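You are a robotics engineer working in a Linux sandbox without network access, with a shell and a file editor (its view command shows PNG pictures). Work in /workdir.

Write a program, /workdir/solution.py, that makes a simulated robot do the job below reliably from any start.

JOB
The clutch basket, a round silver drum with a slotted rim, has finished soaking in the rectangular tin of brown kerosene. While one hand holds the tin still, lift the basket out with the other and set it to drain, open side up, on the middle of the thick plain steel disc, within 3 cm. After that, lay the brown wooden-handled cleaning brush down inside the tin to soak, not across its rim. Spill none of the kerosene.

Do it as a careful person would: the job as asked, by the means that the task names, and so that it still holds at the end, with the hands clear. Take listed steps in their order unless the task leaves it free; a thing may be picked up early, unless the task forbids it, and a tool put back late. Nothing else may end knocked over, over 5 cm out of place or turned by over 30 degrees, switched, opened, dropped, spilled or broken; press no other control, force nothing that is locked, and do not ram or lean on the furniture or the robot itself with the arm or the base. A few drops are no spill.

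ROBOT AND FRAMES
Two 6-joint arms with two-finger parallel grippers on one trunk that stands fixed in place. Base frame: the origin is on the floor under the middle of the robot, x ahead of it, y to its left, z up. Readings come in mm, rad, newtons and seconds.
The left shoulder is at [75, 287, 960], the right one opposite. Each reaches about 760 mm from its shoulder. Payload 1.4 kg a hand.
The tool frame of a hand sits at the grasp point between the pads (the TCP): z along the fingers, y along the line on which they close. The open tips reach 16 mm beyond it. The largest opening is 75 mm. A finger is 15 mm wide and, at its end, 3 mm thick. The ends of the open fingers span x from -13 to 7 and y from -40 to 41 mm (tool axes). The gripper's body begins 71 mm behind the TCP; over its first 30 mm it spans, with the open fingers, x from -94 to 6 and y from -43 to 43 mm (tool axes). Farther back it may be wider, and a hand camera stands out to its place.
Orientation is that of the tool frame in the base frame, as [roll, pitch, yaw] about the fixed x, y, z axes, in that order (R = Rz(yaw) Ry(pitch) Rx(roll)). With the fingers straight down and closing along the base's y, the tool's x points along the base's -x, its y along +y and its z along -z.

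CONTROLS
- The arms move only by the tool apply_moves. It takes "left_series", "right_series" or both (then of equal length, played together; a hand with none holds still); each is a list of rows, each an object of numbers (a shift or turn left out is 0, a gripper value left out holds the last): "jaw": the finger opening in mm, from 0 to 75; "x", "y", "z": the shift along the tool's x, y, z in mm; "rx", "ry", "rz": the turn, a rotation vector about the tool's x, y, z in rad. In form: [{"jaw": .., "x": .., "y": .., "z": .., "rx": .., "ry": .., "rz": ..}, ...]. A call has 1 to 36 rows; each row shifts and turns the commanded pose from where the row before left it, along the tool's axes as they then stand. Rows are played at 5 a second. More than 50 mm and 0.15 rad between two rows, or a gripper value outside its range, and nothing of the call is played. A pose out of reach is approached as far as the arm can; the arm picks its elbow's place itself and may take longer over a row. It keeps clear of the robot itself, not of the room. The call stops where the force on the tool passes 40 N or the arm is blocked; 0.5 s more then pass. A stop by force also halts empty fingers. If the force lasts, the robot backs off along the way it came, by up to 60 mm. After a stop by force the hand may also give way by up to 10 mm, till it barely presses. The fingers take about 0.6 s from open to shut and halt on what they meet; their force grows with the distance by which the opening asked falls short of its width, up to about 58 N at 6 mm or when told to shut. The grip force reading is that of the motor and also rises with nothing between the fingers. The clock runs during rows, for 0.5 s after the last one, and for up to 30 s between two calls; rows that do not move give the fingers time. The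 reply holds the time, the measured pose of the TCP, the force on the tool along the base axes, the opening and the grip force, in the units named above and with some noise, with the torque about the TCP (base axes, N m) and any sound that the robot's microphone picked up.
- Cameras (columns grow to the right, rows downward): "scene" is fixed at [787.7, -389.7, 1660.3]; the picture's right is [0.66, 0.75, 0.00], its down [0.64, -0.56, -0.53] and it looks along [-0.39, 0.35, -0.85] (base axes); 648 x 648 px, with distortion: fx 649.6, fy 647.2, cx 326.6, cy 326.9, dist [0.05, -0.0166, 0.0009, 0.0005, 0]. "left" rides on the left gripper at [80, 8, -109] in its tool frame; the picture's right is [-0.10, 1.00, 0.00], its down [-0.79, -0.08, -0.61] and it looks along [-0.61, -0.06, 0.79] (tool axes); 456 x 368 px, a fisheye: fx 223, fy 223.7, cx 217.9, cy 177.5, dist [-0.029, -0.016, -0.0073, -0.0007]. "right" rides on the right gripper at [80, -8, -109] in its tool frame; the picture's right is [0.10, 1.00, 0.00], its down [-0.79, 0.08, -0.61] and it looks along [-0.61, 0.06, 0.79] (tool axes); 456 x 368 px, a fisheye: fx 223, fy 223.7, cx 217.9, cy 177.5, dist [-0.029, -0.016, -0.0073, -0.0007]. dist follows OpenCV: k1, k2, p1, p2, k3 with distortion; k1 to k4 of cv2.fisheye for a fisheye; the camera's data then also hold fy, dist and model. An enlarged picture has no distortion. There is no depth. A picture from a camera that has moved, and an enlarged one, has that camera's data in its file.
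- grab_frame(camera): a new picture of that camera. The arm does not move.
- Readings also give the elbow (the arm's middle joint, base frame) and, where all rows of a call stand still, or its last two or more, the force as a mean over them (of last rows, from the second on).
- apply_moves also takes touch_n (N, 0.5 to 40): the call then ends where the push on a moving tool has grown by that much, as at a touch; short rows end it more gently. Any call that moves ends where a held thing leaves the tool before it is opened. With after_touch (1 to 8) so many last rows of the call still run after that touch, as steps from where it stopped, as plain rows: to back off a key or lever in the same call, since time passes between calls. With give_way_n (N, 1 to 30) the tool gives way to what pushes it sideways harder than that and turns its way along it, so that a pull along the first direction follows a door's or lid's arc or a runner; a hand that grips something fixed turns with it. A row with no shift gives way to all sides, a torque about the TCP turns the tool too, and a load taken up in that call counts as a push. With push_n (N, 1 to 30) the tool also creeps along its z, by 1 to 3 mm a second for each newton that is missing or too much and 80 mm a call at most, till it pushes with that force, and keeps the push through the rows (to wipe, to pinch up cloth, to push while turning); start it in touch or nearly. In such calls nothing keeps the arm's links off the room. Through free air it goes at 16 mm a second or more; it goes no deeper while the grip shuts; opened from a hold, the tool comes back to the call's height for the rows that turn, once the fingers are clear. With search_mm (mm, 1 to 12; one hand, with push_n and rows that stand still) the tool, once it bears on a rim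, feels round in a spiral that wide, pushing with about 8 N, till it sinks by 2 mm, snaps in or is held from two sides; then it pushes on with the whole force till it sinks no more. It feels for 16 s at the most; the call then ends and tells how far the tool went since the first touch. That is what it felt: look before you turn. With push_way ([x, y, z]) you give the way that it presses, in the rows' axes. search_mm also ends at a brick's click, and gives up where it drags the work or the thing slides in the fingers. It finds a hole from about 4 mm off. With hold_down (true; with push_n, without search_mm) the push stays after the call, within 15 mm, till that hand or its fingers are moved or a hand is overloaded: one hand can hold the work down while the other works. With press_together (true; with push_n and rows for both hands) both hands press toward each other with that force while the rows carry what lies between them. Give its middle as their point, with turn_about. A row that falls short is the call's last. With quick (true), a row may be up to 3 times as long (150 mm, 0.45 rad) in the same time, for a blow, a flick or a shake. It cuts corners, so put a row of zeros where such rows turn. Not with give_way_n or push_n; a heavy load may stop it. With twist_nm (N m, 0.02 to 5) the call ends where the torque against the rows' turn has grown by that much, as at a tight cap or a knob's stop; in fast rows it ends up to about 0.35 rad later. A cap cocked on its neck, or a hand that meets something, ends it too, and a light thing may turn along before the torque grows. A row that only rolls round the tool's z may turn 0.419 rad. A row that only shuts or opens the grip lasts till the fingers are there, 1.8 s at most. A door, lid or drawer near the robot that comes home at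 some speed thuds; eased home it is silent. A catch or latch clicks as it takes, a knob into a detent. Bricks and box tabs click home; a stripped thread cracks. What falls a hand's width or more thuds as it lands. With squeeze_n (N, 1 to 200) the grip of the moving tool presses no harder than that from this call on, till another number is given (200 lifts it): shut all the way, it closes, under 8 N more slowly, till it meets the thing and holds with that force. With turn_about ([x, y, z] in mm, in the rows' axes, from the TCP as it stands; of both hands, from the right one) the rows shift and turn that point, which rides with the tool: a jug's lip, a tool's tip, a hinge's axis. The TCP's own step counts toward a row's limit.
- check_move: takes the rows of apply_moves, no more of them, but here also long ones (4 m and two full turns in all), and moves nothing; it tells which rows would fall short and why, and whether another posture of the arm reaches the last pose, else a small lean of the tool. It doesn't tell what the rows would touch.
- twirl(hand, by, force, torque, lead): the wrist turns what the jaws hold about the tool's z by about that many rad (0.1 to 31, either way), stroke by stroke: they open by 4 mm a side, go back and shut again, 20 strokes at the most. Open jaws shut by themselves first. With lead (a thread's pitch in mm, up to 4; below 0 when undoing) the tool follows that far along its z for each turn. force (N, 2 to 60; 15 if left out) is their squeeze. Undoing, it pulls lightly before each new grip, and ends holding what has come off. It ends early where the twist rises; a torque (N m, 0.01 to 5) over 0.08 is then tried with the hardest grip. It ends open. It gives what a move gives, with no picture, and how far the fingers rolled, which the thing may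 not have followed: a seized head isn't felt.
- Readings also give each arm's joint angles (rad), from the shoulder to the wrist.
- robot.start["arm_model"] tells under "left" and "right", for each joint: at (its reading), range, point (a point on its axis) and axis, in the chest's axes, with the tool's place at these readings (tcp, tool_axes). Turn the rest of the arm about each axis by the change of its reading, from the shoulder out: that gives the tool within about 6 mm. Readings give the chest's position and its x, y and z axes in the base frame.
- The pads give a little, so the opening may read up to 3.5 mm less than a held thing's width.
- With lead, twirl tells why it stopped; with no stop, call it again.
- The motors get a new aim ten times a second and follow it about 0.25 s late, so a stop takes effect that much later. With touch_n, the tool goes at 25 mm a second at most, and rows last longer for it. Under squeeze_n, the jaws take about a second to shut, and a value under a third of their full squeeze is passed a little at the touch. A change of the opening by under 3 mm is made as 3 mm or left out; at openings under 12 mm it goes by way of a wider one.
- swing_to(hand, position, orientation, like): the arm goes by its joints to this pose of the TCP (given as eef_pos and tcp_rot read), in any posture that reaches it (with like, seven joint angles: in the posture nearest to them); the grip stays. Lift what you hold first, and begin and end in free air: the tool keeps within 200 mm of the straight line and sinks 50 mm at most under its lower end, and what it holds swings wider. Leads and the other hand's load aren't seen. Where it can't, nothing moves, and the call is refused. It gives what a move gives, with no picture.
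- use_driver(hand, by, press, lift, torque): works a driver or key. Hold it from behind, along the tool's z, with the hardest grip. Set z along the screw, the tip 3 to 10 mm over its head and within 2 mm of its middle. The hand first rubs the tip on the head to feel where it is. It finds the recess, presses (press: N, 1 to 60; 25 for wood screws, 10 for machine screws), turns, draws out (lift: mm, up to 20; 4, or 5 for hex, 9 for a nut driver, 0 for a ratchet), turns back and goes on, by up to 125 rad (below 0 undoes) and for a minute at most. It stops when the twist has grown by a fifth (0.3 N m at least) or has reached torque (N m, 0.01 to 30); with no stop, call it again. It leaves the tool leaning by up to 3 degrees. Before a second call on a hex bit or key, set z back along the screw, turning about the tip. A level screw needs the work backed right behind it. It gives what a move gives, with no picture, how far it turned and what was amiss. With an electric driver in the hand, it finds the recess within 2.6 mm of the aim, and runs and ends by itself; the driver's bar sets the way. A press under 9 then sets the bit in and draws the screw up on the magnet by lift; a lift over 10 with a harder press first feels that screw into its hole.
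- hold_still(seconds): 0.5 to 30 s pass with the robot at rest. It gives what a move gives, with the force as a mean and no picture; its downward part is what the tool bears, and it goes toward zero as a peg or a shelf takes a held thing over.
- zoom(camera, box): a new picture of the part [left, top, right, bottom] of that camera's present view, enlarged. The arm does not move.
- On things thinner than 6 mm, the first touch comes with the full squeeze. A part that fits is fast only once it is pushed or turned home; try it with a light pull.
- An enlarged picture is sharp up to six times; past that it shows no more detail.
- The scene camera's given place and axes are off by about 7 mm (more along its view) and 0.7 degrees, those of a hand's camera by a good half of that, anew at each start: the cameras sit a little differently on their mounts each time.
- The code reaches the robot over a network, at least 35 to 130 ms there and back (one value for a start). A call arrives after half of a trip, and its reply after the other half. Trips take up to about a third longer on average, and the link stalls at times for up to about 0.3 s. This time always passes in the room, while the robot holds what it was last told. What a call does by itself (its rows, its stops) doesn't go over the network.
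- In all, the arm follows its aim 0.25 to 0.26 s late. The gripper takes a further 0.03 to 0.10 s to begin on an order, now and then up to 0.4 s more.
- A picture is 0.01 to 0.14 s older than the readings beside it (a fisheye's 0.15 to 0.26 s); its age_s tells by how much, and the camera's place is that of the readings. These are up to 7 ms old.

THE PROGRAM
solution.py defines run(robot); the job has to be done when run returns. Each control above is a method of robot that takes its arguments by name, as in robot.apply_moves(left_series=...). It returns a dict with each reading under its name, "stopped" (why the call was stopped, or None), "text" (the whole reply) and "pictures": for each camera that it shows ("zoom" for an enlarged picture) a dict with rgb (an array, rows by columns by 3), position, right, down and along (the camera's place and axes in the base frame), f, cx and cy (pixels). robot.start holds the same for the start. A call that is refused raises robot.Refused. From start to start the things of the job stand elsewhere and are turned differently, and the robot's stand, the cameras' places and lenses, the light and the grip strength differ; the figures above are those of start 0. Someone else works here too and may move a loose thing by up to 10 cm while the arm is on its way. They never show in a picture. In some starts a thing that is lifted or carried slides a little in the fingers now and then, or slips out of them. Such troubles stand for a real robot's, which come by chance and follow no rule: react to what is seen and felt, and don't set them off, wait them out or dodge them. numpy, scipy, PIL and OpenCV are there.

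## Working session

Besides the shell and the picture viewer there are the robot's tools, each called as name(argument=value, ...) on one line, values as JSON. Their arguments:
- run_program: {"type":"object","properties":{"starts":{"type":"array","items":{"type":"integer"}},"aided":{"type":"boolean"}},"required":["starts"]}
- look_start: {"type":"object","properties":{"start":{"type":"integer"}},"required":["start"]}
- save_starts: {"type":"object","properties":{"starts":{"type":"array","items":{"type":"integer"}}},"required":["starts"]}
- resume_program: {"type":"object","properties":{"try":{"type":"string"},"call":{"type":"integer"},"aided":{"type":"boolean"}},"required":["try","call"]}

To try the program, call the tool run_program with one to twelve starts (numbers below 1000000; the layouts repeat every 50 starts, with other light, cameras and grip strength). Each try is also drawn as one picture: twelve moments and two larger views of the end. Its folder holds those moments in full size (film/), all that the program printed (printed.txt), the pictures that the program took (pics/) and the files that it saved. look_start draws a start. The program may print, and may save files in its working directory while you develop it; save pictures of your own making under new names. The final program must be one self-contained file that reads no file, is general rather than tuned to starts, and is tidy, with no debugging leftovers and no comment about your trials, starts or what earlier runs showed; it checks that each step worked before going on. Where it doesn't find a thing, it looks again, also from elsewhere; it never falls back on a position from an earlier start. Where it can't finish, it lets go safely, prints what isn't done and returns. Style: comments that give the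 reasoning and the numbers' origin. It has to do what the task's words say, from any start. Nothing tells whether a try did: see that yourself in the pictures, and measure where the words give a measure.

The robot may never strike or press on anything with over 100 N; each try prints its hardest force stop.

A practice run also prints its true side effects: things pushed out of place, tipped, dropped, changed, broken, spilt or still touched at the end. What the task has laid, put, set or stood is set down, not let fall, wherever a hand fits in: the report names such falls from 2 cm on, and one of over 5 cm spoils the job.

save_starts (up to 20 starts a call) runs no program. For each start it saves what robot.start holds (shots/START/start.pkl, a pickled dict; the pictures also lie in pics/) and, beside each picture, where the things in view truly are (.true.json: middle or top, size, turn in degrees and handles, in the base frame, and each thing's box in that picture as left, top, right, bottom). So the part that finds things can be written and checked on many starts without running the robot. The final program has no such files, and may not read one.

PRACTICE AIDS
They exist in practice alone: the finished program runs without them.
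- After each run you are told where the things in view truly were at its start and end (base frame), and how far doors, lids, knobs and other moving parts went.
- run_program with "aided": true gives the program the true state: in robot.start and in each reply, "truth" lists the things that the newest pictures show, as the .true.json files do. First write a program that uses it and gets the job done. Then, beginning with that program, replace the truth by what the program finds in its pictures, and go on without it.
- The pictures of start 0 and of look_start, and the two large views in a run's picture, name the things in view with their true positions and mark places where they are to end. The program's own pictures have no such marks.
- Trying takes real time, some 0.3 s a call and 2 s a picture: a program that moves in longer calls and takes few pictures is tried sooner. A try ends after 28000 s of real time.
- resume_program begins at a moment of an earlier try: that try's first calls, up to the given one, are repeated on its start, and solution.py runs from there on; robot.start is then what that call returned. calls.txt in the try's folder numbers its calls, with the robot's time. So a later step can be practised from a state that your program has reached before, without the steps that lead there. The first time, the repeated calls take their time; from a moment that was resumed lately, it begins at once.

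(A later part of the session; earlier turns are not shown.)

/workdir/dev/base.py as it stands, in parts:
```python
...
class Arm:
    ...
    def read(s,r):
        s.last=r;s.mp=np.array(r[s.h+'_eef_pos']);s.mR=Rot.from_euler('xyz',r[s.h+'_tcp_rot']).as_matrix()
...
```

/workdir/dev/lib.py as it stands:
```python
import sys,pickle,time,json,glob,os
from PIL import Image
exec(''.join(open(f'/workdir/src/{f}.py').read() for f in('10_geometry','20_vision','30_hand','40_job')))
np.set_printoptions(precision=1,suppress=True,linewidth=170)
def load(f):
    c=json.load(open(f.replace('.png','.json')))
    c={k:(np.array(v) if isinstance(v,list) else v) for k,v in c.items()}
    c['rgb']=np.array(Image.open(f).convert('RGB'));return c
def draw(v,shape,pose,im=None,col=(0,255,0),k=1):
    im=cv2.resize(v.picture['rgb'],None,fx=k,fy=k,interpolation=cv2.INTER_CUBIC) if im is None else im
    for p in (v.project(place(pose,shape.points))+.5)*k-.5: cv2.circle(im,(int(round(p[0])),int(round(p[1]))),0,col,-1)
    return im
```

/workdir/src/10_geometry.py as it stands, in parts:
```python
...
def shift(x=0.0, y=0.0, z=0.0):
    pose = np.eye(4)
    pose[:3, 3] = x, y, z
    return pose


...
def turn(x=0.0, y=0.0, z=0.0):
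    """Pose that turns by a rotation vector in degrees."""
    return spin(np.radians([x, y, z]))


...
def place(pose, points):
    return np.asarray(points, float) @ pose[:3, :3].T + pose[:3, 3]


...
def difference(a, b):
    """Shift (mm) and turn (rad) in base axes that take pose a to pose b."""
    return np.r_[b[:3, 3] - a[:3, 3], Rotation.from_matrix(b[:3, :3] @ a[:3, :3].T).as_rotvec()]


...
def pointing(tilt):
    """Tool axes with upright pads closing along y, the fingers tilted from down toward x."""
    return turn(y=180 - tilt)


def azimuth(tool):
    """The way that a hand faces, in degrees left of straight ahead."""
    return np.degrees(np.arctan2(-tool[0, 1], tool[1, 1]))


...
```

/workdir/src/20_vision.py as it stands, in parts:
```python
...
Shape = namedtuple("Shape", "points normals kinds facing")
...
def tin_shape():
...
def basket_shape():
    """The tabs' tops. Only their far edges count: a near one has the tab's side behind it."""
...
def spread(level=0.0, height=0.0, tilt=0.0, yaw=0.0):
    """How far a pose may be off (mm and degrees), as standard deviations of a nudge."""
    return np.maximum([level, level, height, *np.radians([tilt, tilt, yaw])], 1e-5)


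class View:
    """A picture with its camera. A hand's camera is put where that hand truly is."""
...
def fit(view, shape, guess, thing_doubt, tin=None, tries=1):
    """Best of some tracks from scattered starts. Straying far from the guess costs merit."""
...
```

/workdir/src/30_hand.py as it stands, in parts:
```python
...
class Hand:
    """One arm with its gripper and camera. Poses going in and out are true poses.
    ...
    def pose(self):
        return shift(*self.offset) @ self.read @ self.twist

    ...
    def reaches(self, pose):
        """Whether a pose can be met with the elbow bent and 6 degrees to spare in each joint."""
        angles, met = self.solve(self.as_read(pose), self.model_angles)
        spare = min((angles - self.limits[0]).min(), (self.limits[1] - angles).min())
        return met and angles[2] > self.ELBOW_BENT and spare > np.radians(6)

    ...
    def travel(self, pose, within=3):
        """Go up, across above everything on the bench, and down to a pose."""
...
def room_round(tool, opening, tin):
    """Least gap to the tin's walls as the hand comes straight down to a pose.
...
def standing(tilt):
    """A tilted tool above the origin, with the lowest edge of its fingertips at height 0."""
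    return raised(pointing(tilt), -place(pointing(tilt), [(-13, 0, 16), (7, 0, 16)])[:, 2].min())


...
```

run_program(starts=[4,1], aided=true)

```text
start 4: the program ran to its end; ended at 257 s after 170 calls; force stops 0; side effects: none; picture: runs/008_start4/film.png
truly, at the start (base frame, mm): clutch basket middle [510.0, 70.0, 785.0], turned -90.0 degrees; kerosene wash tin middle [510.0, 70.0, 797.0], turned -90.0 degrees; steel anvil disc middle [364.0, -166.0, 773.0], turned -16.0 degrees; cleaning brush middle [504.0, 306.0, 767.0], turned -6.0 degrees; gear shift shaft middle [689.0, -92.0, 766.0], turned -90.0 degrees
truly, at the end (base frame, mm): clutch basket middle [371.0, -166.0, 808.0], turned -90.0 degrees; kerosene wash tin middle [510.0, 70.0, 797.0], turned -90.0 degrees; steel anvil disc middle [364.0, -166.0, 773.0], turned -16.0 degrees; cleaning brush middle [492.0, 86.0, 780.0], turned -54.0 degrees; gear shift shaft middle [689.0, -92.0, 766.0], turned -90.0 degrees; main bearing ring middle [932.0, 26.0, 886.0], turned to 0.0 degrees (shut 0.0, open 360.0); crankshaft middle [932.0, 26.0, 883.0], turned -90.0 degrees; cylinder head middle [917.0, 193.0, 806.0], turned -93.0 degrees
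truly, parts that move: main bearing ring turns from 0 (shut) to 360 (open) degrees: 0 at the start, 0 to 0 on the way, 0 at the end; lower bearing ring turns from 0 (shut) to 360 (open) degrees: 0 at the start, 0 to 0 on the way, 0 at the end; connecting rod turns from 0 (shut) to 360 (open) degrees: 0 at the start, 0 to 0 on the way, 0 at the end
Trying again: the brush is not where it was seen
Trying again: the brush is nowhere to be seen
Trying again: the brush is nowhere to be seen
Trying again: the left hand does not get to where it is sent
Trying again: the left hand does not get to where it is sent
Trying again: the brush is nowhere to be seen
Done: the basket drains on the disc and the brush soaks in the tin.

start 1: the program ran to its end; ended at 232 s after 169 calls; force stops 0; side effects: none; picture: runs/008_start1/film.png
truly, at the start (base frame, mm): clutch basket middle [610.0, -30.0, 785.0], turned -90.0 degrees; kerosene wash tin middle [610.0, -30.0, 797.0], turned -90.0 degrees; steel anvil disc middle [662.0, -244.0, 773.0], turned 113.0 degrees; cleaning brush middle [684.0, 243.0, 767.0], turned 105.0 degrees
truly, at the end (base frame, mm): clutch basket middle [671.0, -242.0, 808.0], turned -93.0 degrees; kerosene wash tin middle [621.0, -38.0, 797.0], turned -89.0 degrees; steel anvil disc middle [662.0, -244.0, 773.0], turned 113.0 degrees; cleaning brush middle [472.0, 280.0, 767.0], turned -83.0 degrees
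truly, parts that move: main bearing ring turns from 0 (shut) to 360 (open) degrees: 0 at the start, 0 to 0 on the way, 0 at the end; connecting rod turns from 0 (shut) to 360 (open) degrees: 0 at the start, 0 to 0 on the way, 0 at the end; lower bearing ring turns from 0 (shut) to 360 (open) degrees: 0 at the start, 0 to 0 on the way, 0 at the end
Trying again: the brush is not where it was seen
Trying again: something is in the way of the left hand
Trying again: the left hand does not reach that far
Trying again: the left hand does not reach that far
Trying again: the left hand does not reach that far
Trying again: the left hand does not reach that far
Trying again: the left hand does not reach that far
Trying again: the left hand does not reach that far
Trying again: the left hand does not reach that far
Not done: the brush is not in the tin (the left hand does not reach that far).
```

```bash
cd /workdir; cut -c1-210 runs/008_start4/log.txt; echo; cut -c1-210 runs/008_start1/log.txt
```

```text
  0.0 #0 spot tin scene m0.91 [506.5  65.9 835. ] y-1 s0 hand [-0.  -0.   8.4  0.  -0.  -0. ] T[510.0, 70.0, 797.0] y-90.0 s0
  0.0 #1 spot brush scene m0.81 [503.2 300.2 772. ] y-6 s0 hand [ 0.  -0.   1.8  0.   0.   0. ] T[504.0, 306.0, 767.0] y-6.0 s1
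  0.0 #2 spot basket scene m0.84 [522.3  60.2 829. ] y-0 s0 hand [ 0. -0.  3.  0.  0.  0.] T[510.0, 70.0, 785.0] y-90.0 s0
  0.0 #3 spot disc scene m0.94 [ 362.3 -171.8  786. ] y-0 s0 hand [ 0.   0.  -0.8  0.  -0.   0. ] T[364.0, -166.0, 773.0] y-16.0 s0
  6.4 left plan [487.5 171.4 825. ] az-1 t10
  9.4 #4 spot tin left m0.60 [510.1  66.8 835. ] y-0 s0 hand [-1.4 -0.3  0.5 -0.6  2.1 -1.4] T[510.0, 70.0, 797.0] y-90.0 s0
 10.9 #5 spot tin left m0.52 [510.7  65.8 835. ] y-0 s0 hand [-0.1  0.1  1.2 -0.1 -0.8  0. ] T[510.0, 70.0, 797.0] y-90.0 s0
 14.7 left lowered [491.1 171.2 825. ] az-0 t10 [ 0.7  0.8 -0.2  0.   0.1  0.1]
 18.6 left grip 3.9
 19.8 right plan [537.3   2.9 822.4] az15 t30
 24.5 #6 spot basket right m0.74 [510.2  67.6 806. ] y1 s0 hand [ 0.8  1.  -7.2  0.2  0.3 -1.3] T[510.0, 70.0, 785.0] y-90.0 s0
 24.5 right plan [496.3  10.  799.4] az-14 t30
 27.9 #7 spot basket right m0.76 [507.9  68.7 806. ] y1 s0 hand [ 0.1 -0.1  0.3  0.1 -0.8 -0. ] T[510.0, 70.0, 785.0] y-90.0 s0
 31.9 #8 spot basket right m0.57 [506.9  69.3 806. ] y1 s0 hand [ 0.1 -0.   0.5  0.  -0.3 -0. ] T[510.0, 70.0, 785.0] y-90.0 s0
 34.9 right lowered [492.9  11.8 805.4] az-14 t30 [-1.3  0.2 -1.7 -0.   0.2  0.3]
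 38.1 right touch -7.8 [-0.5 -0.6 -7.8 -0.2  0.   0.1]
 40.8 right grip 5.4
 44.9 right MISS [493.6   8.4 802.6] az-14 t30 [-4.2 -3.7 -3.3 -0.9  0.9  0.5] [-0.  -1.2 -1.3  0.7  1.  -0.1]
 56.5 right plan [ 347.7 -226.5  816.6] az-14 t30
 64.3 #9 held basket m0.36 [ 363.6 -172.8  911.7] y1 s1 slid [ 1.4 -0.4 -1.8 -0.4  0.2 -0. ] open 5.4 T[364.0, -173.0, 892.0] y-90.0 s1
 64.3 #10 spot disc right m0.68 [ 366.3 -166.3  786. ] y-0 s0 hand [-0.2 -0.4  3.3  0.2  0.1  0. ] T[364.0, -166.0, 773.0] y-16.0 s0
 69.3 right lowered [ 350.3 -220.4  827.9] az-14 t30 [ 0.2 -0.  -0.6  0.2 -0.1  0.1]
 70.7 right touch 0.7 [ 3.6  1.3  0.7  0.5 -0.9  0.1]
 73.6 right release [ 353.2 -219.6  818.6] az-14 t31
 75.6 #11 spot basket right m0.61 [ 368.9 -166.2  829. ] y1 s0 hand [ 0.   0.1 -2.2 -0.   0.3 -0. ] T[371.0, -166.0, 808.0] y-90.0 s0
 77.2 right release [ 351.7 -220.1  896.7] az-14 t30
 80.6 left release [493.2 170.7 824.9] az0 t10
 81.8 left plan [473.4 303.3 777.4] az-6 t20
 86.5 #12 spot brush left m0.71 [502.1 305.9 772. ] y-6 s0 hand [-0.1 -0.  -1.7 -0.1 -0.2  0. ] T[504.0, 306.0, 767.0] y-6.0 s1
 88.7 #13 spot brush left m0.68 [503.6 306.2 772. ] y-7 s0 hand [-0.1 -0.   0.1 -0.1 -0.7  0. ] T[504.0, 306.0, 767.0] y-6.0 s1
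 91.7 left lowered [473.8 309.7 783.4] az-7 t20 [-1.1  0.1 -1.   0.1  0.1  0. ]
 92.9 left touch 0.3 [ 0.3 -0.2  0.3 -0.1 -0.1 -0. ]
 96.3 left grip 20.4
 99.6 #14 held brush m0.43 [500.8 305.8 891.4] y-7 s2 slid [-0.7 -0.6 -0.5  1.3  1.8 -0.2] open 20.4 T[502.0, 306.0, 887.0] y-6.0 s1
 99.6 left plan [476.8 108.2 782.9] az-55 t22
102.6 #15 held brush m0.40 [492.9  88.  897.5] y-54 s1 slid [ 0.6  3.1  3.4 -0.7  0.5  0.9] open 20.4 T[495.0, 90.0, 890.0] y-54.0 s3
102.6 #16 spot tin left m0.53 [509.9  62.9 835. ] y-0 s0 hand [ 0.   0.2 -1.  -0.2  0.2  0.1] T[510.0, 70.0, 797.0] y-90.0 s0
109.2 left lowered [475.9 102.6 789.7] az-56 t22 [-0.   2.1  1.5  0.3 -0.2 -0.1]
110.5 left touch 3.4 [-0.4  1.1  3.4  0.3 -0.2 -0.1]
113.1 left release [475.8 104.7 784.4] az-56 t21
115.5 #17 spot brush left m0.39 [497.6  68.6 772. ] y-57 s0 hand [ 0.1  0.1 -0.6  0.  -0.1  0.2] T[492.0, 86.0, 780.0] y-54.0 s7
117.1 left release [477.6 105.5 901.2] az-56 t21
118.0 #18 spot brush scene m0.43 [479.5  89.5 772. ] y-55 s0 hand [ 0.  -0.  -1.4 -0.  -0.   0. ] T[492.0, 86.0, 780.0] y-54.0 s7
122.7 #19 spot brush left m0.49 [500.1  78.7 772. ] y-52 s0 hand [ 0.1 -0.1 -0.5 -0.2  0.2  0. ] T[492.0, 86.0, 780.0] y-54.0 s7
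127.2 #20 spot brush left m0.52 [503.4  71.8 772. ] y-52 s0 hand [-0.1 -0.1 -0.2 -0.   0.  -0.1] T[492.0, 86.0, 780.0] y-54.0 s7
131.1 left MISS [560. 380. 980.] az-0 t10 [ 16.8   1.5 -11.3   2.  -13.1   0.3] [ -0.1  12.5 -26.2  13.4  -0.1  -0.2]
131.1 #21 spot brush left m0.28 [580.7  78.1 847. ] y-85 s0 hand [-0.  -0.  -0.2  0.3  0.1 -0.3] T[492.0, 86.0, 780.0] y-54.0 s7
136.0 left MISS [560. 130. 980.] az-0 t10 [-26.4   7.9 -28.5  -4.6 -11.9  -0.4] [ -0.   37.1 -76.   38.5   0.1   0.1]
136.0 #22 spot brush left m0.61 [492.6  82.4 787.9] y-54 s5 hand [ 0.4 -0.4 -1.  -0.1 -0.2  0. ] T[492.0, 86.0, 780.0] y-54.0 s7
138.8 left release [533.6 137.8 951.6] az-1 t22
139.7 #23 spot brush scene m0.44 [480.5  89.6 772. ] y-57 s0 hand [ 0.  -0.  -2.1 -0.  -0.   0. ] T[492.0, 86.0, 780.0] y-54.0 s7
143.3 left MISS [430. 100. 980.] az-0 t10 [ 6.4 -3.6  1.8  0.   0.4 -0.1] [  0.   33.9 -70.2  36.3   0.3   0.2]
143.3 #24 spot brush left m0.61 [496.7  79.6 780.1] y-53 s7 hand [ 0.2 -0.  -0.5 -0.1  0.1  0. ] T[492.0, 86.0, 780.0] y-54.0 s7
147.5 left MISS [430. 330. 980.] az-0 t10 [ 48.3 -38.8  43.3   0.2  -1.6   0.4] [ -5.6  18.6 -36.5  19.3  -1.1  -5.7]
147.5 #25 spot brush left m0.60 [492.9  86.2 772. ] y-54 s0 hand [-0.3  0.4 -1.5  1.1  0.5 -0.1] T[492.0, 86.0, 780.0] y-54.0 s7
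151.4 left MISS [560. 380. 980.] az-0 t10 [-29.6   4.  -23.9   1.9  -7.7  -0.2] [ -5.2  28.2 -57.3  28.6  -1.5  -5.2]
151.4 #26 spot brush left m0.43 [494.7  69.8 772. ] y-52 s0 hand [ 0.   0.  -0.1  0.1 -0.   0.1] T[492.0, 86.0, 780.0] y-54.0 s7
156.1 left MISS [560. 130. 980.] az-0 t10 [-77.   19.8 -68.9  -2.5  -7.7  -0.3] [  -5.7   58.4 -122.8   63.5   -1.5   -5.2]
156.1 #27 spot brush left m0.46 [503.6  75.3 772. ] y-51 s0 hand [-0.1 -0.  -1.1  0.1  0.2 -0.1] T[492.0, 86.0, 780.0] y-54.0 s7
158.8 left release [483.  149.7 911.1] az-0 t18
159.8 #28 spot brush scene m0.45 [480.1  89.6 772. ] y-57 s0 hand [ 0.  -0.  -1.9 -0.  -0.   0. ] T[492.0, 86.0, 780.0] y-54.0 s7
163.5 left MISS [430. 100. 980.] az-0 t10 [-67.4  24.5 -58.9  -0.6   0.4   0.5] [  -6.6   76.2 -162.9   85.6   -1.1   -6.4]
163.5 #29 spot brush left m0.33 [280.9 276.3 772. ] y-97 s0 hand [ 0.1  0.1 -0.3 -0.1 -0.1  0.1] T[492.0, 86.0, 780.0] y-54.0 s7
167.7 left MISS [430. 330. 980.] az-0 t10 [-109.1  -17.2  -67.     0.3   -0.1    0.1] [  -8.7   99.1 -205.8  105.7   -1.8   -8.6]
167.7 #30 spot brush left m0.31 [416.2 150.9 847. ] y-54 s0 hand [ 0.1 -0.1  0.   0.2  0.   0.2] T[492.0, 86.0, 780.0] y-54.0 s7
171.2 left MISS [560. 380. 980.] az-0 t10 [-305.7  -78.3 -132.7    0.3   -3.2   -0.3] [ -17.9  164.  -321.1  149.7   -3.7  -17.3]
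171.2 #31 spot brush left m0.15 [525.4 430.3 772. ] y29 s0 hand [-0.   0.3  0.4  0.3 -0.3  0.2] T[492.0, 86.0, 780.0] y-54.0 s7
176.7   ! move the left hand does not get to where it is sent
177.7 left release [258.  300.8 778.8] az-0 t14
188.2   ! move the left hand does not get to where it is sent
188.2 #32 spot brush scene m0.48 [481.5  89.  772. ] y-56 s0 hand [ 0.  -0.  -3.3 -0.  -0.   0. ] T[492.0, 86.0, 780.0] y-54.0 s7
192.6 left MISS [430. 100. 980.] az-0 t10 [-83.  116.2 -67.8  -1.9   0.5   0.5] [  -5.5   52.7 -325.7  265.8    2.1   -5.9]
192.6 #33 spot brush left m0.38 [513.4  68.9 772. ] y-52 s0 hand [ 0.1 -0.1  0.2 -0.2 -0.1 -0. ] T[492.0, 86.0, 780.0] y-54.0 s7
196.4 left MISS [430. 330. 980.] az-0 t10 [  16.   -19.4 -147.     1.     0.7   -0.1] [  -8.9   44.1 -345.3  294.5    0.6   -9. ]
196.4 #34 spot brush left m0.42 [508.4  -9.5 772. ] y122 s0 hand [-0.1 -0.  -0.1  0.2  0.   0.2] T[492.0, 86.0, 780.0] y-54.0 s7
203.4   ! move the left hand does not get to where it is sent
204.4 left release [403.1 303.  927.8] az-0 t10
205.4 #35 spot brush scene m0.47 [481.4  89.1 772. ] y-56 s0 hand [ 0.  -0.  -3.5 -0.  -0.   0. ] T[492.0, 86.0, 780.0] y-54.0 s7
210.2 left MISS [430. 100. 980.] az-0 t10 [  75.9   18.3 -107.9   -3.    -0.7    0.3] [  -2.4   22.3 -318.4  291.6    3.9   -2.9]
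210.2 #36 spot brush left m0.42 [500.2  77.  772. ] y-51 s0 hand [-0.  -0.1 -1.   0.   0.1 -0.1] T[492.0, 86.0, 780.0] y-54.0 s7
216.3 left MISS [505.9 118.3 900. ] az0 t11 [ 1.3 -0.7  7.4 -0.6 -1.2 -0.1] [  -1.9   15.1 -306.3  285.4    4.4   -2.7]
219.1 left MISS [430. 330. 980.] az-0 t10 [ 19.5 -30.7  16.3   2.1   2.7  -0.4] [  -7.3    6.4 -289.9  275.5    1.5   -7.4]
219.1 #37 spot brush left m0.57 [500.8  76.7 772. ] y-53 s0 hand [-0.  -0.1 -0.4  0.1  0.  -0. ] T[492.0, 86.0, 780.0] y-54.0 s7
223.1 left MISS [560. 380. 980.] az-0 t10 [ 11.    6.4 -36.6   4.5  -9.8   0.2] [  -7.8    5.5 -293.2  281.4   -1.7   -7.4]
223.1 #38 spot brush left m0.28 [577.7  89.5 847. ] y-85 s0 hand [-0.  -0.1  0.3 -0.2  0.1  0.1] T[492.0, 86.0, 780.0] y-54.0 s7
226.3 left MISS [560. 130. 980.] az-0 t10 [ 24.9 211.9 -43.1   2.7  -9.4   0.1] [  14.2    9.1 -306.3  289.7   -0.5   14.8]
226.3 #39 spot brush left m0.31 [606.3 -19.9 772. ] y108 s0 hand [-0.1 -0.  -0.1  0.   0.1 -0.2] T[492.0, 86.0, 780.0] y-54.0 s7
229.1 left release [585.7 341.9 938.6] az0 t20
229.9 left MISS [585.7 341.9 938.6] az0 t20 [-2.4 -0.8 -6.3 -0.2  1.2 -0.1] [  14.2    7.8 -304.1  288.2   -0.5   14.8]
229.9 #40 spot brush scene m0.46 [481.6  88.9 772. ] y-56 s0 hand [ 0.  -0.  -3.3 -0.  -0.   0. ] T[492.0, 86.0, 780.0] y-54.0 s7
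235.1 left MISS [430. 100. 980.] az-0 t10 [-71.2  50.6  29.7  -1.9   1.9   1.1] [  17.3   27.3 -327.9  290.5    2.3   16.5]
235.1 #41 spot brush left m0.48 [506.4  74.3 772. ] y-53 s0 hand [ 0.1 -0.3  0.1 -0.4  0.  -0. ] T[492.0, 86.0, 780.0] y-54.0 s7
239.6 left MISS [430. 330. 980.] az-0 t10 [30.1  9.8  9.3  3.3 -2.9 -0.2] [  17.1   23.8 -319.9  289.6   -0.8   16.5]
239.6 #42 spot brush left m0.54 [500.9  74.4 772. ] y-53 s0 hand [-0.1 -0.1 -0.1 -0.   0.   0. ] T[492.0, 86.0, 780.0] y-54.0 s7
243.7 left MISS [560. 380. 980.] az-0 t10 [ 28.9 -21.4 -90.8   1.1  -6.4  -1.2] [  14.3   19.6 -327.8  301.5   -1.5   15. ]
243.7 #43 spot brush left m0.30 [589.6  99.6 847. ] y-91 s0 hand [ 0.  -0.1  0.6 -0.2  0.1 -0.1] T[492.0, 86.0, 780.0] y-54.0 s7
247.8 left MISS [588.9 358.6 900. ] az-1 t16 [ 0.6 -0.5 -6.2 -0.  -0.5 -0. ] [  14.3   37.1 -368.6  325.6   -1.5   15. ]
251.0 left MISS [560. 130. 980.] az-0 t10 [-30.  -25.8 -34.5  -7.7  -8.6   0.1] [  12.2   55.6 -408.6  344.9    2.1   12. ]
251.0 #44 spot brush left m0.64 [492.1  82.4 789.1] y-54 s5 hand [ 0.4 -0.3 -1.1 -0.1 -0.2  0.2] T[492.0, 86.0, 780.0] y-54.0 s7
253.8 right release [ 281.  -219.9 1009.5] az-0 t0
256.0 left release [530.5 104.2 945.3] az-0 t20
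257.1 left MISS [ 280.  220. 1010.] az-0 t0 [ 246.4 -109.5  -32.4   -6.7  -17.7    1. ] [   9.    -0.6 -330.7  342.8    2.1    7.9]
257.1 cpu 68

  0.0 #0 spot tin scene m0.86 [608.8 -28.7 835. ] y-1 s0 hand [-0.  -0.   6.1  0.  -0.  -0. ] T[610.0, -30.0, 797.0] y-90.0 s0
  0.0 #1 spot brush scene m0.80 [692.1 233.4 772. ] y105 s0 hand [-0.  -0.   0.5  0.  -0.  -0. ] T[684.0, 243.0, 767.0] y105.0 s1
  0.0 #2 spot basket scene m0.71 [614.  -32.9 806. ] y-0 s0 hand [ 0.  -0.  -2.5 -0.  -0.   0. ] T[610.0, -30.0, 785.0] y-90.0 s0
  0.0 #3 spot disc scene m0.90 [ 662.9 -246.5  786. ] y-1 s0 hand [-0.  -0.   1.2  0.  -0.   0. ] T[662.0, -244.0, 773.0] y113.0 s0
  6.1 left plan [590.4  76.9 825. ] az-1 t31
  9.9 #4 spot tin left m0.44 [619.9 -38.5 835. ] y2 s0 hand [ 0.5 -0.1 -2.2 -0.4  1.7 -0.2] T[610.0, -30.0, 797.0] y-90.0 s0
  9.9 left plan [596.8  66.2 825. ] az2 t34
 11.3 #5 spot tin left m0.49 [617.9 -42.2 835. ] y2 s0 hand [ 0.1  0.2 -1.9  0.   0.5  0.1] T[610.0, -30.0, 797.0] y-90.0 s0
 14.7 #6 spot tin left m0.44 [617.5 -40.4 835. ] y2 s0 hand [ 0.  -0.1 -3.4  0.6  0.4  0. ] T[610.0, -30.0, 797.0] y-90.0 s0
 17.5 left lowered [594.7  64.4 825. ] az2 t34 [-0.3 -0.3  1.5  0.  -0.1 -0. ]
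 21.2 left grip 3.7
 22.5 right plan [598.5 -90.1 798.9] az-15 t38
 26.6 #7 spot basket right m0.74 [616.1 -33.7 806. ] y-1 s0 hand [-0.9  0.1 -2.8 -2.5  0.4  1.3] T[611.0, -31.0, 785.0] y-91.0 s0
 29.2 #8 spot basket right m0.58 [614.1 -32.2 806. ] y-1 s0 hand [ 0.1 -0.1  0.4 -0.1  0.1 -0. ] T[611.0, -31.0, 785.0] y-91.0 s0
 36.3 right lowered [597.7 -89.1 804.9] az-16 t38 [ 0.8  0.   2.9  0.1 -0.2 -0.1]
 37.6 right touch 1.1 [ 1.9  0.5  1.1  0.5 -0.9 -0. ]
 39.9 right grip 5.3
 57.2 right plan [ 647.  -302.9  826.3] az-16 t38
 64.3 #9 held basket m0.34 [ 664.  -246.6  908. ] y-2 s1 slid [ 0.7 -0.9 -2.1 -1.5 -0.3 -0.8] open 5.3 T[659.0, -245.0, 886.0] y-93.0 s1
 64.3 #10 spot disc right m0.66 [ 670.7 -245.   786. ] y-1 s0 hand [-0.  -0.1  1.8  0.6  0.1 -0. ] T[662.0, -244.0, 773.0] y113.0 s0
 72.5 right lowered [ 654.3 -300.5  837.1] az-16 t37 [-0.5  0.2 -3.8  0.1  0.3 -0.1]
 73.8 right touch 4.2 [ 4.   0.7  4.2 -0.  -1.1  0.1]
 76.9 right release [ 656.7 -301.1  829. ] az-16 t38
 78.7 #11 spot basket right m0.56 [ 674.9 -245.6  829. ] y-2 s0 hand [-0.   0.1 -2.1 -0.3  0.3  0.1] T[671.0, -242.0, 808.0] y-93.0 s0
 80.3 right release [ 655.6 -301.8  897.7] az-16 t38
 84.4 right MISS [ 280. -220. 1010.] az-0 t0 [ 1.5  2.   6.4  0.5 -1.1 -0.2] [-0.1 -0.5  0.2  0.3 -0.   0.1]
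 85.6 left release [594.3  66.6 821.3] az2 t34
 86.8 left plan [699.8 204.4 776.5] az-35 t43
 94.9 #12 spot brush left m0.73 [685.4 233.9 768.4] y106 s4 hand [-0.   0.2  0.2  0.   0.1 -0.1] T[684.0, 243.0, 767.0] y105.0 s1
 99.7 #13 spot brush left m0.76 [684.1 232.2 772.6] y107 s5 hand [ 0.   0.2 -0.  -0.  -0.  -0.3] T[684.0, 243.0, 767.0] y105.0 s1
108.5 left lowered [692.7 203.3 780.6] az-33 t40 [ 1.2  0.2 -0.5  0.1 -0.   0. ]
110.1 left touch -0.5 [ 0.9 -0.1 -0.5 -0.2 -0.4  0. ]
113.6 left grip 20.0
116.1 #14 held brush m0.49 [643.3 210.5 889. ] y146 s1 slid [ 1.5 -6.8 -1.2  1.2 -1.9 -1.1] open 20.0 T[641.0, 222.0, 884.0] y146.0 s2
116.1 left plan [472.3 314.  779.1] az96 t39
130.7 left lowered [472.3 314.  789.1] az96 t39 [-0.1 -0.6 -1.3 -0.1  0.1 -0.3]
133.2 left touch -2.6 [ 3.5 -0.5 -2.6 -0.2 -1.  -0.1]
135.5 left release [475.8 312.1 777.1] az96 t39
138.1 #15 spot brush left m0.50 [487.5 291.7 765.4] y-84 s2 hand [-0.  -0.4  0.4 -0.2  0.  -0. ] T[477.0, 283.0, 767.0] y-83.0 s1
140.3 left release [453.2 309.6 900.9] az96 t39
141.2 #16 spot brush scene m0.87 [483.6 282.1 772. ] y-83 s3 hand [-0. -0.  0. -0.  0.  0.] T[477.0, 283.0, 767.0] y-83.0 s1
144.3 left plan [477.9 327.  775.1] az-83 t35
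150.2 left MISS [465.6 318.3 900.5] az7 t39 [ 2.2 -0.1  6.1  0.  -1.3  0.1] [ 0.1 -0.9  0.  -0.3  0.1 -0. ]
155.3 #17 spot brush left m0.71 [468.1 299.1 772. ] y-83 s0 hand [ 0.  -0.4  2.9 -0.5  0.   0.1] T[477.0, 283.0, 767.0] y-83.0 s1
155.3 left plan [466.4 314.1 776. ] az-83 t47
159.7 #18 spot brush left m0.62 [466.5 296.7 772. ] y-84 s0 hand [ 0.1 -0.5  2.1 -0.5 -0.1  0. ] T[477.0, 283.0, 767.0] y-83.0 s1
161.6 #19 spot brush left m0.66 [467.4 289.9 772. ] y-83 s0 hand [ 0.1 -0.7  2.3 -0.5 -0.1 -0. ] T[477.0, 283.0, 767.0] y-83.0 s1
161.6 left plan [465.7 304.8 776. ] az-83 t47
164.8 #20 spot brush left m0.63 [467.9 286.9 772. ] y-84 s0 hand [ 0.1 -0.6  0.5 -0.4 -0.2 -0.3] T[477.0, 283.0, 767.0] y-83.0 s1
167.7 #21 spot brush left m0.68 [468.1 288.5 772. ] y-84 s0 hand [-0.   0.5 -0.7  0.1 -0.  -0. ] T[477.0, 283.0, 767.0] y-83.0 s1
175.1 left lowered [466.5 303.4 782. ] az-84 t47 [ 2.3  0.6  0.7  0.1 -0.1 -0. ]
177.4 left touch -3.9 [ 2.8  0.7 -3.9  0.3 -0.9 -0. ]
180.7 left grip 20.2
183.3 #22 held brush m0.39 [461.9 284.8 899.1] y-85 s4 slid [-5.5 -4.4  2.1  3.2 -3.  -0.7] open 20.2 T[471.0, 282.0, 890.0] y-83.0 s4
183.3 left plan [615.   -5.5 773.5] az-63 t50
188.2 #23 held brush m0.36 [604.1 -25.3 929.6] y-64 s1 slid [ 0.1 -0.8  5.3 -0.8 -1.1 -0.5] open 20.2 T[609.0, -18.0, 905.0] y-63.0 s9
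188.2 #24 spot tin left m0.40 [611.  -44.8 835. ] y-0 s0 hand [ 0.4  0.3 -5.  -0.1  0.6  0.3] T[611.0, -31.0, 797.0] y-91.0 s0
196.1   ! lower something is in the way of the left hand
204.6 left MISS [601.7 -14.  903.4] az-64 t49 [ 1.4 -0.8  7.3 -0.3 -0.5 -0. ] [ 0.2 -1.   0.8 -1.  -0.3 -0.1]
207.5 right release [ 279.2 -218.  1016.4] az-0 t1
219.9 left lowered [466.5 303.4 776.1] az-84 t47 [-0.6  0.2 -1.8  0.1 -0.  -0.2]
223.0 left touch -5.4 [ 1.2 -1.3 -5.4 -0.3  0.   0.3]
225.5 left release [468.4 301.8 768.7] az-84 t47
231.8 cpu 23
```

View /workdir/runs/008_start1/film.png

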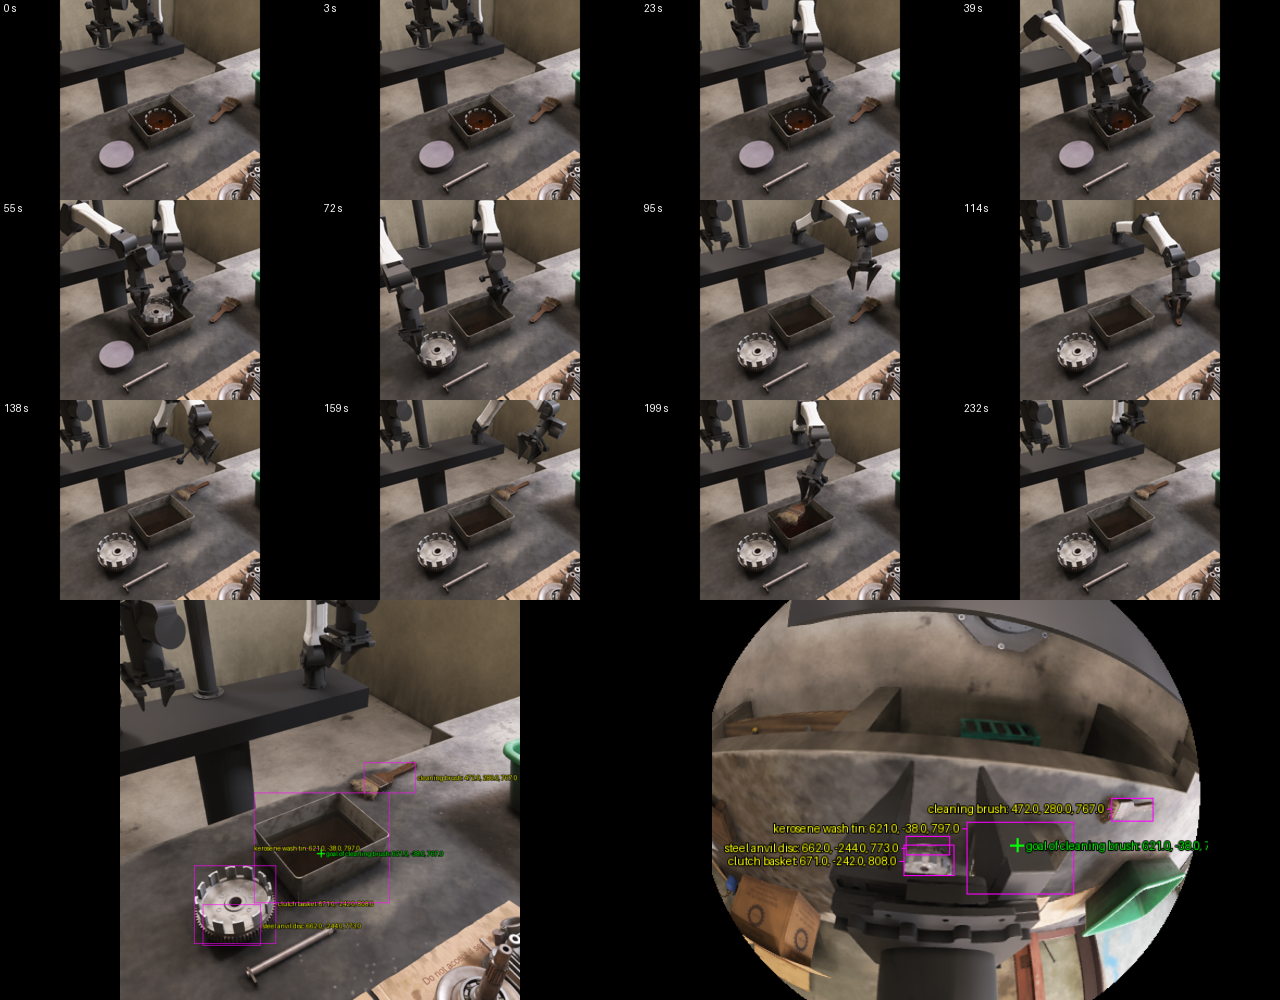

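```bash
cd /workdir; cat > dev/exp2.py <<'E'

import pickle
np.set_printoptions(precision=1,suppress=True,linewidth=170)
LOG=open('log.txt','w')
def note(*a): print(*a,file=LOG,flush=True)
def run(robot):
    T={t['name'].split()[-1]:t for t in robot.start['truth']}
    tin=shift(*T['tin']['centre'][:2],835);brush=shift(*T['brush']['centre'][:2],772)@turn(z=T['brush']['yaw'])
    L=Hand(robot,'left');out=[]
    def shot(p,tag):
        if not L.reaches(p): note('skip',tag);return
        L.travel(p,within=np.inf);pic=robot.grab_frame(camera='left')['pictures']['left']
        out.append(dict(tag=tag,picture=dict(pic),read=L.read,angles=L.angles,opening=L.opening))
    for az,tilt,z in((0,10,930),(0,30,920),(0,45,940),(45,25,930),(85,20,930),(85,40,930),(-30,20,930),(-55,20,900),(-55,32,900),(-55,45,920),(-90,20,930),(-90,40,930),(0,20,990)):
        shot(shift(tin[0,3],tin[1,3],z)@turn(z=az)@shift(-10)@pointing(tilt),('tin',az,tilt))
    for az,tilt in((-90,20),(-55,20),(-55,40),(0,20),(60,20),(90,30)):
        mid=(tin[:3,3]+brush[:3,3])/2
        shot(shift(mid[0],mid[1],940)@turn(z=az)@pointing(tilt),('mid',az,tilt))
    for facing in(0,180):
        for tilt,h in((20,120),(20,50),(40,100),(40,40),(26,10)):
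            p=brush@shift(-30,0,-12+h)@turn(z=facing)@standing(tilt)
            if abs(azimuth(p))<115 and room_round(p,75,tin)>10: shot(p,('brush',facing,tilt,h))
    pickle.dump(dict(T=T,shots=out,start={k:v for k,v in robot.start.items() if k!='pictures'}),open('sweep.pkl','wb'))
    L.travel(shift(480,300,960)@pointing(10));note('at',L.read[:3,3])
    ax=L.read[:3,:3].T@[30,0,0]
    row=lambda s:dict(x=float(s*ax[0]),y=float(s*ax[1]),z=float(s*ax[2]))
    r=robot.apply_moves(left_series=[row(1)]*8+[{'x':0.}]);note(r['stopped'],r['left_eef_pos'],r['text'][:900],[k for k in r])
    r=robot.apply_moves(left_series=[row(-1)]*5+[{'x':0.}]);note(r['stopped'],r['left_eef_pos'],r['text'][:400])
E
cat src/10_geometry.py src/20_vision.py src/30_hand.py dev/exp2.py > solution.py
```

```text
(no output)
```

run_program(starts=[5,8,26], aided=true)

```text
start 5: the program ran to its end; ended at 40 s after 32 calls; force stops 0; side effects: none; picture: runs/009_start5/film.png
truly, at the start (base frame, mm): clutch basket middle [560.0, 20.0, 785.0], turned -90.0 degrees; kerosene wash tin middle [560.0, 20.0, 797.0], turned -90.0 degrees; steel anvil disc middle [426.0, -174.0, 773.0], turned 10.0 degrees; cleaning brush middle [499.0, 276.0, 767.0], turned 40.0 degrees
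truly, at the end (base frame, mm): clutch basket middle [560.0, 20.0, 785.0], turned -90.0 degrees; kerosene wash tin middle [560.0, 20.0, 797.0], turned -90.0 degrees; steel anvil disc middle [426.0, -174.0, 773.0], turned 10.0 degrees; cleaning brush middle [499.0, 276.0, 767.0], turned 40.0 degrees
truly, parts that move: main bearing ring turns from 0 (shut) to 360 (open) degrees: 0 at the start, 0 to 0 on the way, 0 at the end; lower bearing ring turns from 0 (shut) to 360 (open) degrees: 0 at the start, 0 to 0 on the way, 0 at the end

start 8: the program ran to its end; ended at 36 s after 30 calls; force stops 0; side effects: none; picture: runs/009_start8/film.png
truly, at the start (base frame, mm): clutch basket middle [560.0, 70.0, 785.0], turned -90.0 degrees; kerosene wash tin middle [560.0, 70.0, 797.0], turned -90.0 degrees; steel anvil disc middle [479.0, -279.0, 773.0], turned -148.0 degrees; cleaning brush middle [568.0, 351.0, 767.0], turned -19.0 degrees
truly, at the end (base frame, mm): clutch basket middle [560.0, 70.0, 785.0], turned -90.0 degrees; kerosene wash tin middle [560.0, 70.0, 797.0], turned -90.0 degrees; steel anvil disc middle [479.0, -279.0, 773.0], turned -148.0 degrees; cleaning brush middle [568.0, 351.0, 767.0], turned -19.0 degrees
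truly, parts that move: main bearing ring turns from 0 (shut) to 360 (open) degrees: 0 at the start, 0 to 0 on the way, 0 at the end; lower bearing ring turns from 0 (shut) to 360 (open) degrees: 0 at the start, 0 to 0 on the way, 0 at the end

start 26: the program ran to its end; ended at 46 s after 34 calls; force stops 0; side effects: none; picture: runs/009_start26/film.png
truly, at the start (base frame, mm): clutch basket middle [560.0, 20.0, 785.0], turned -90.0 degrees; kerosene wash tin middle [560.0, 20.0, 797.0], turned -90.0 degrees; steel anvil disc middle [431.0, -190.0, 773.0], turned -56.0 degrees; cleaning brush middle [450.0, 267.0, 767.0], turned -110.0 degrees
truly, at the end (base frame, mm): clutch basket middle [560.0, 20.0, 785.0], turned -90.0 degrees; kerosene wash tin middle [560.0, 20.0, 797.0], turned -90.0 degrees; steel anvil disc middle [431.0, -190.0, 773.0], turned -56.0 degrees; cleaning brush middle [450.0, 267.0, 767.0], turned -110.0 degrees
truly, parts that move: main bearing ring turns from 0 (shut) to 360 (open) degrees: 0 at the start, 0 to 0 on the way, 0 at the end; lower bearing ring turns from 0 (shut) to 360 (open) degrees: 0 at the start, 0 to 0 on the way, 0 at the end; connecting rod turns from 0 (shut) to 360 (open) degrees: 0 at the start, 0 to 0 on the way, 0 at the end
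```

```bash
cd /workdir; cat runs/009_start5/log.txt; cat runs/009_start8/log.txt | cut -c1-200; cat > dev/sweep.py <<'E'
from lib import *
TIN,BASKET=tin_shape(),basket_shape()
def joined(shape, other, pose):
    moved = other._replace(points=place(pose, other.points), normals=other.normals @ pose[:3, :3].T)
    return Shape(*map(np.concatenate, zip(shape, moved)))
BOTH=joined(TIN,BASKET,shift(z=-28))
class FH:
    def __init__(s,sh,pose=None,doubt=spread(5,6,3,3)): s.read=sh['read'];s.pose=s.read if pose is None else pose;s.opening=sh['opening'];s.doubt=doubt
if __name__=='__main__':
  for s in(5,8,26):
    d=pickle.load(open(f'runs/009_start{s}/sweep.pkl','rb'));T=d['T'];tin=shift(*T['tin']['centre'][:2],835)
    for sh in d['shots']:
        r=fit(View(sh['picture'],FH(sh)),BOTH,tin,spread(),tin,tries=16)
        r=fit(View(sh['picture'],FH(sh,r.tool)),BOTH,tin,spread(),tin,tries=3)
        sh['true']=r.tool;sh['merit']=r.merit
        print(s,sh['tag'],f'{r.merit:.2f}',difference(sh['read'],r.tool)*[1,1,1,57,57,57],np.degrees(sh['angles']).round())
    pickle.dump(d,open(f'dev/sweep{s}.pkl','wb'))
E
python3 dev/sweep.py
```

```text
skip ('tin', 0, 10)
skip ('tin', 0, 30)
skip ('tin', 45, 25)
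skip ('tin', 85, 20)
skip ('tin', 85, 40)
skip ('tin', -30, 20)
skip ('tin', -55, 20)
skip ('tin', -90, 20)
skip ('tin', -90, 40)
skip ('tin', 0, 20)
skip ('mid', -90, 20)
skip ('mid', 60, 20)
skip ('mid', 90, 30)
at [479.9 300.1 958.1]
None [553.7, 300.6, 961.6] t: 37.9
left_eef_pos: [553.7, 300.6, 961.6]
left_tcp_rot: [3.14, 0.279, 3.142]
left_force: [-13.1, -0.3, -6.0]
left_torque: [0.01, -0.68, 0.06]
left_opening: 75.0
left_grip_force: 0.1
left_joint angles: [0.0, 0.946, 0.0, 0.497, 1.417, 1.573, -0.002]
left_elbow: [294.1, 300.0, 1114.1]
left hand out of reach, approached as far as the arm can: row 2 (row 2: joint 4 at its end (1 is at the shoulder); short by 10.0 mm and 0.0 rad)
right_eef_pos: [251.0, -108.4, 1025.9]
right_tcp_rot: [-3.14, 0.003, -3.138]
right_force: [-0.6, -1.0, -0.2]
right_torque: [0.02, 0.01, 0.01]
right_opening: 75.0
right_grip_force: 0.1
right_joint angles: [0.686, 0.133, 0.0, 1.499, 1.508, 1.574, 0.684]
right_elbow: [102.0, -265.2, 1221.9]
left joints allow a turn about the tool's z of: [2.094, -2.094]
chest position: [-0.1, -0.1, 960.0]
chest axes: [[1.0, 0.0, 0.0], [0.0, 1.0, 0.0], [0.0, 0.0, 1.0]] ['stopped', 'text', 't', 'left_eef_pos', 'left_tcp_rot', 'left_force', 'left_torque', 'left_opening', 'left_grip_force', 'left_joint angles', 'left_elbow', 'left hand out of reach, approached as far as the arm can', 'right_eef_pos', 'right_tcp_rot', 'right_force', 'right_torque', 'right_opening', 'right_grip_force', 'right_joint angles', 'right_elbow', "left joints allow a turn about the tool's z of", 'chest position', 'chest axes', 'truth', 'pictures']
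None [383.7, 299.5, 956.7] t: 39.7
left_eef_pos: [383.7, 299.5, 956.7]
left_tcp_rot: [3.14, 0.169, -3.141]
left_force: [5.5, 0.0, 3.4]
left_torque: [0.02, 0.07, 0.03]
left_opening: 75.0
left_grip_force: 0.0
left_joint angles: [0.002, 0.211, 0.0, 1.669, 1.093, 1.574, 0.002]
left_elbow: [135.0, 300.0, 1218.1]
right_eef_pos: [251.0, -108.4, 1025.9]
right_tcp_rot: [-3.14, 0.003, -3.138]
right_force: [0.4, 0.4, 0.9]
right_torque
skip ('tin', 0, 10)
skip ('tin', 45, 25)
skip ('tin', 85, 20)
skip ('tin', 85, 40)
skip ('tin', -30, 20)
skip ('tin', -55, 20)
skip ('tin', -90, 20)
skip ('tin', -90, 40)
skip ('tin', 0, 20)
skip ('mid', -90, 20)
skip ('mid', -55, 20)
skip ('mid', 0, 20)
skip ('mid', 60, 20)
skip ('mid', 90, 30)
at [480.1 299.3 962.5]
None [526.3, 299.5, 959.1] t: 33.6
left_eef_pos: [526.3, 299.5, 959.1]
left_tcp_rot: [-3.14, 0.159, -3.134]
left_force: [4.6, -0.2, 0.5]
left_torque: [0.0, 0.07, 0.0]
left_opening: 75.0
left_grip_force: 0.1
left_joint angles: [0.0, 0.969, 0.0, 0.461, 1.553, 1.571, 0.005]
left_elbow: [298.1, 300.0, 1110.1]
left hand out of reach, approached as far as the arm can: row 2 (row 2: joint 4 at its end (1 is at the shoulder); short by 12.0 mm and 0.0 rad)
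right_eef_pos: [255.9, -96.0, 1026.2]
right_tcp_rot: [-3.138, 0.003, -3.138]
right_force: [-0.4, -0.2, -0.7]
right_torque: [0.02, -0.01, -0.02]
right_opening: 75.0
right_grip_force: 0.0
right_joint angles: [0.707, 0.178, 0.0, 1.445, 1.517, 1.576, 0.703]
right_elbow: [110.9, -257.0, 1219.8]
left joints allow a turn about the tool's z of: [2.094, -2.094]
chest position: [0.0, -0.0, 959.9]
chest axes: [[1.0, 0.0, 0.0], [0.0, 1.0, 0.0], [0.0, 0.0, 1.0]] ['stopped', 'text', 't', 'left_eef_pos', 'left_tcp_rot', 'left_force', 'left_torque', 'left_opening', 'left_grip_force', 'left_joint ang
None [378.1, 298.7, 958.0] t: 35.5
left_eef_pos: [378.1, 298.7, 958.0]
left_tcp_rot: [-3.14, 0.181, -3.136]
left_force: [1.1, 0.6, -2.8]
left_torque: [0.0, -0.08, 0.01]
left_opening: 75.0
left_grip_force: 0.0
left_joint angles: [0.003, 0.176, 0.0, 1.705, 1.079, 1.571, 0.007]
left_elbow: [126.1, 300.0, 1220.1]
right_eef_pos: [255.8, -96.0, 1026.3]
right_tcp_rot: [-3.138, 0.003, -3.138]
right_force: [0.4, -0.3, 0.5]
right_tor
5 ('tin', 0, 45) 0.38 [ -2.7   7.3 -14.9   1.4   2.3   1.4] [ 35.  41.  67.  34. 114.  26.]
5 ('tin', -55, 32) 0.46 [-5.7 10.9 -7.9  1.6  3.9  1.6] [ 26.  53.  48.  50.  75. -25.]
5 ('tin', -55, 45) 0.09 [-7.7 -1.3  1.4 -1.2  3.1  0.3] [ 24.  41.  71.  28.  69. -23.]
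5 ('mid', -55, 20) 0.54 [-6.   5.8 -5.8  0.8  3.3  1.4] [ 17.  47.  47.  70.  78. -36.]
5 ('mid', -55, 40) 0.52 [ -5.1   3.3 -10.4   0.4   4.1   1.3] [ 12.  29.  81.  38.  64. -35.]
5 ('mid', 0, 20) 0.55 [-4.6  3.  -6.4  0.8  3.4  1.7] [18. 44. 52. 64. 96. 18.]
5 ('brush', 0, 20, 120) 0.26 [-0.8 -1.2 -0.6 -0.2  3.5  0.1] [  8.  28.  88.  50. 105.  46.]
5 ('brush', 0, 20, 50) 0.00 [-0.3 -2.4 -0.2  0.3  3.3  0.5] [  7.  33.  97.  36. 105.  46.]
5 ('brush', 0, 40, 100) 0.00 [-0.4  0.3 -2.3  1.8  2.4  0.9] [ 14.  20. 109.  24. 121.  47.]
5 ('brush', 0, 40, 40) -0.00 [-0.   0.6 -5.2  2.8  0.7  0.2] [ 14.  27. 115.  12. 121.  47.]
5 ('brush', 0, 26, 10) 0.00 [-0.  -0.1  0.4 -0.2 -0.3 -0.1] [  9.  35. 105.  22. 110.  46.]
8 ('tin', 0, 30) 0.40 [-0.8 -6.   2.7 -1.9 -4.8  0.3] [ 27.  48.  52.  53. 103.  24.]
8 ('tin', 0, 45) 0.39 [ 0.4 -2.9  6.3 -2.2 -4.   0.5] [ 30.  34.  78.  27. 110.  22.]
8 ('tin', -55, 32) 0.38 [ 0.4 -8.5  3.4 -2.1 -3.6  1. ] [ 21.  46.  60.  46.  73. -30.]
8 ('tin', -55, 45) 0.06 [ 0.   1.1 -1.   0.5 -0.7  0.7] [ 19.  36.  78.  26.  65. -28.]
8 ('mid', -55, 40) 0.43 [ 1.5 -5.5  6.8 -0.4 -3.   0.4] [  4.  36.  70.  46.  60. -43.]
8 ('brush', 0, 20, 120) 0.41 [ 3.1 -1.   0.8 -0.2 -3.5  1.1] [ -8.  42.  66.  54.  81. -26.]
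8 ('brush', 0, 20, 50) 0.14 [ 0.6  0.5 -2.4  4.4  0.1  1.2] [ -8.  45.  77.  40.  81. -26.]
8 ('brush', 0, 40, 100) 0.13 [ 0.1 -0.7 -2.5  3.6 -1.3 -0.3] [-12.  28.  99.  17.  71. -24.]
8 ('brush', 0, 40, 40) -0.00 [-0.2 -0.  -1.2 -1.6 -0.4  0.3] [-12.  34. 104.   6.  71. -24.]
8 ('brush', 0, 26, 10) 0.00 [ 0.   0.2 -2.4  2.9 -1.2 -0.1] [ -9.  44.  88.  24.  78. -26.]
26 ('tin', 0, 45) 0.34 [-2.5  3.4 -7.4  3.8  1.  -1.8] [ 35.  41.  66.  34. 114.  26.]
26 ('tin', -55, 32) 0.45 [ 2.4  5.4 -3.9  3.   0.3 -2.6] [ 26.  52.  50.  49.  75. -25.]
26 ('tin', -55, 45) 0.42 [ 2.6  4.7 -6.8  3.3  0.2 -2. ] [ 24.  41.  70.  28.  69. -23.]
26 ('mid', -90, 20) 0.43 [-0.8 -0.7  0.   2.5 -1.4 -1.4] [ 18.  46.  48.  80.  71. -71.]
26 ('mid', -55, 20) 0.47 [ 3.1  2.5 -4.6  2.3  0.4 -2.4] [ 18.  40.  60.  64.  78. -35.]
26 ('mid', -55, 40) 0.49 [ 3.   1.9 -6.   2.6 -0.  -2.3] [ 14.  24.  89.  35.  65. -34.]
26 ('mid', 0, 20) 0.50 [-1.   4.5 -4.1  2.   1.2 -2.4] [20. 37. 64. 59. 96. 19.]
26 ('brush', 180, 20, 120) 0.00 [0. 0. 0. 0. 0. 0.] [  3.  27.  88.  58. 109.  72.]
26 ('brush', 180, 20, 50) 0.00 [0. 0. 0. 0. 0. 0.] [  3.  32.  98.  44. 109.  72.]
26 ('brush', 180, 40, 100) 0.00 [0. 0. 0. 0. 0. 0.] [ 11.  26.  99.  48. 129.  79.]
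26 ('brush', 180, 40, 40) 0.00 [0. 0. 0. 0. 0. 0.] [ 11.  33. 104.  36. 129.  79.]
26 ('brush', 180, 26, 10) 0.00 [0. 0. 0. 0. 0. 0.] [  5.  36. 102.  34. 115.  74.]
```

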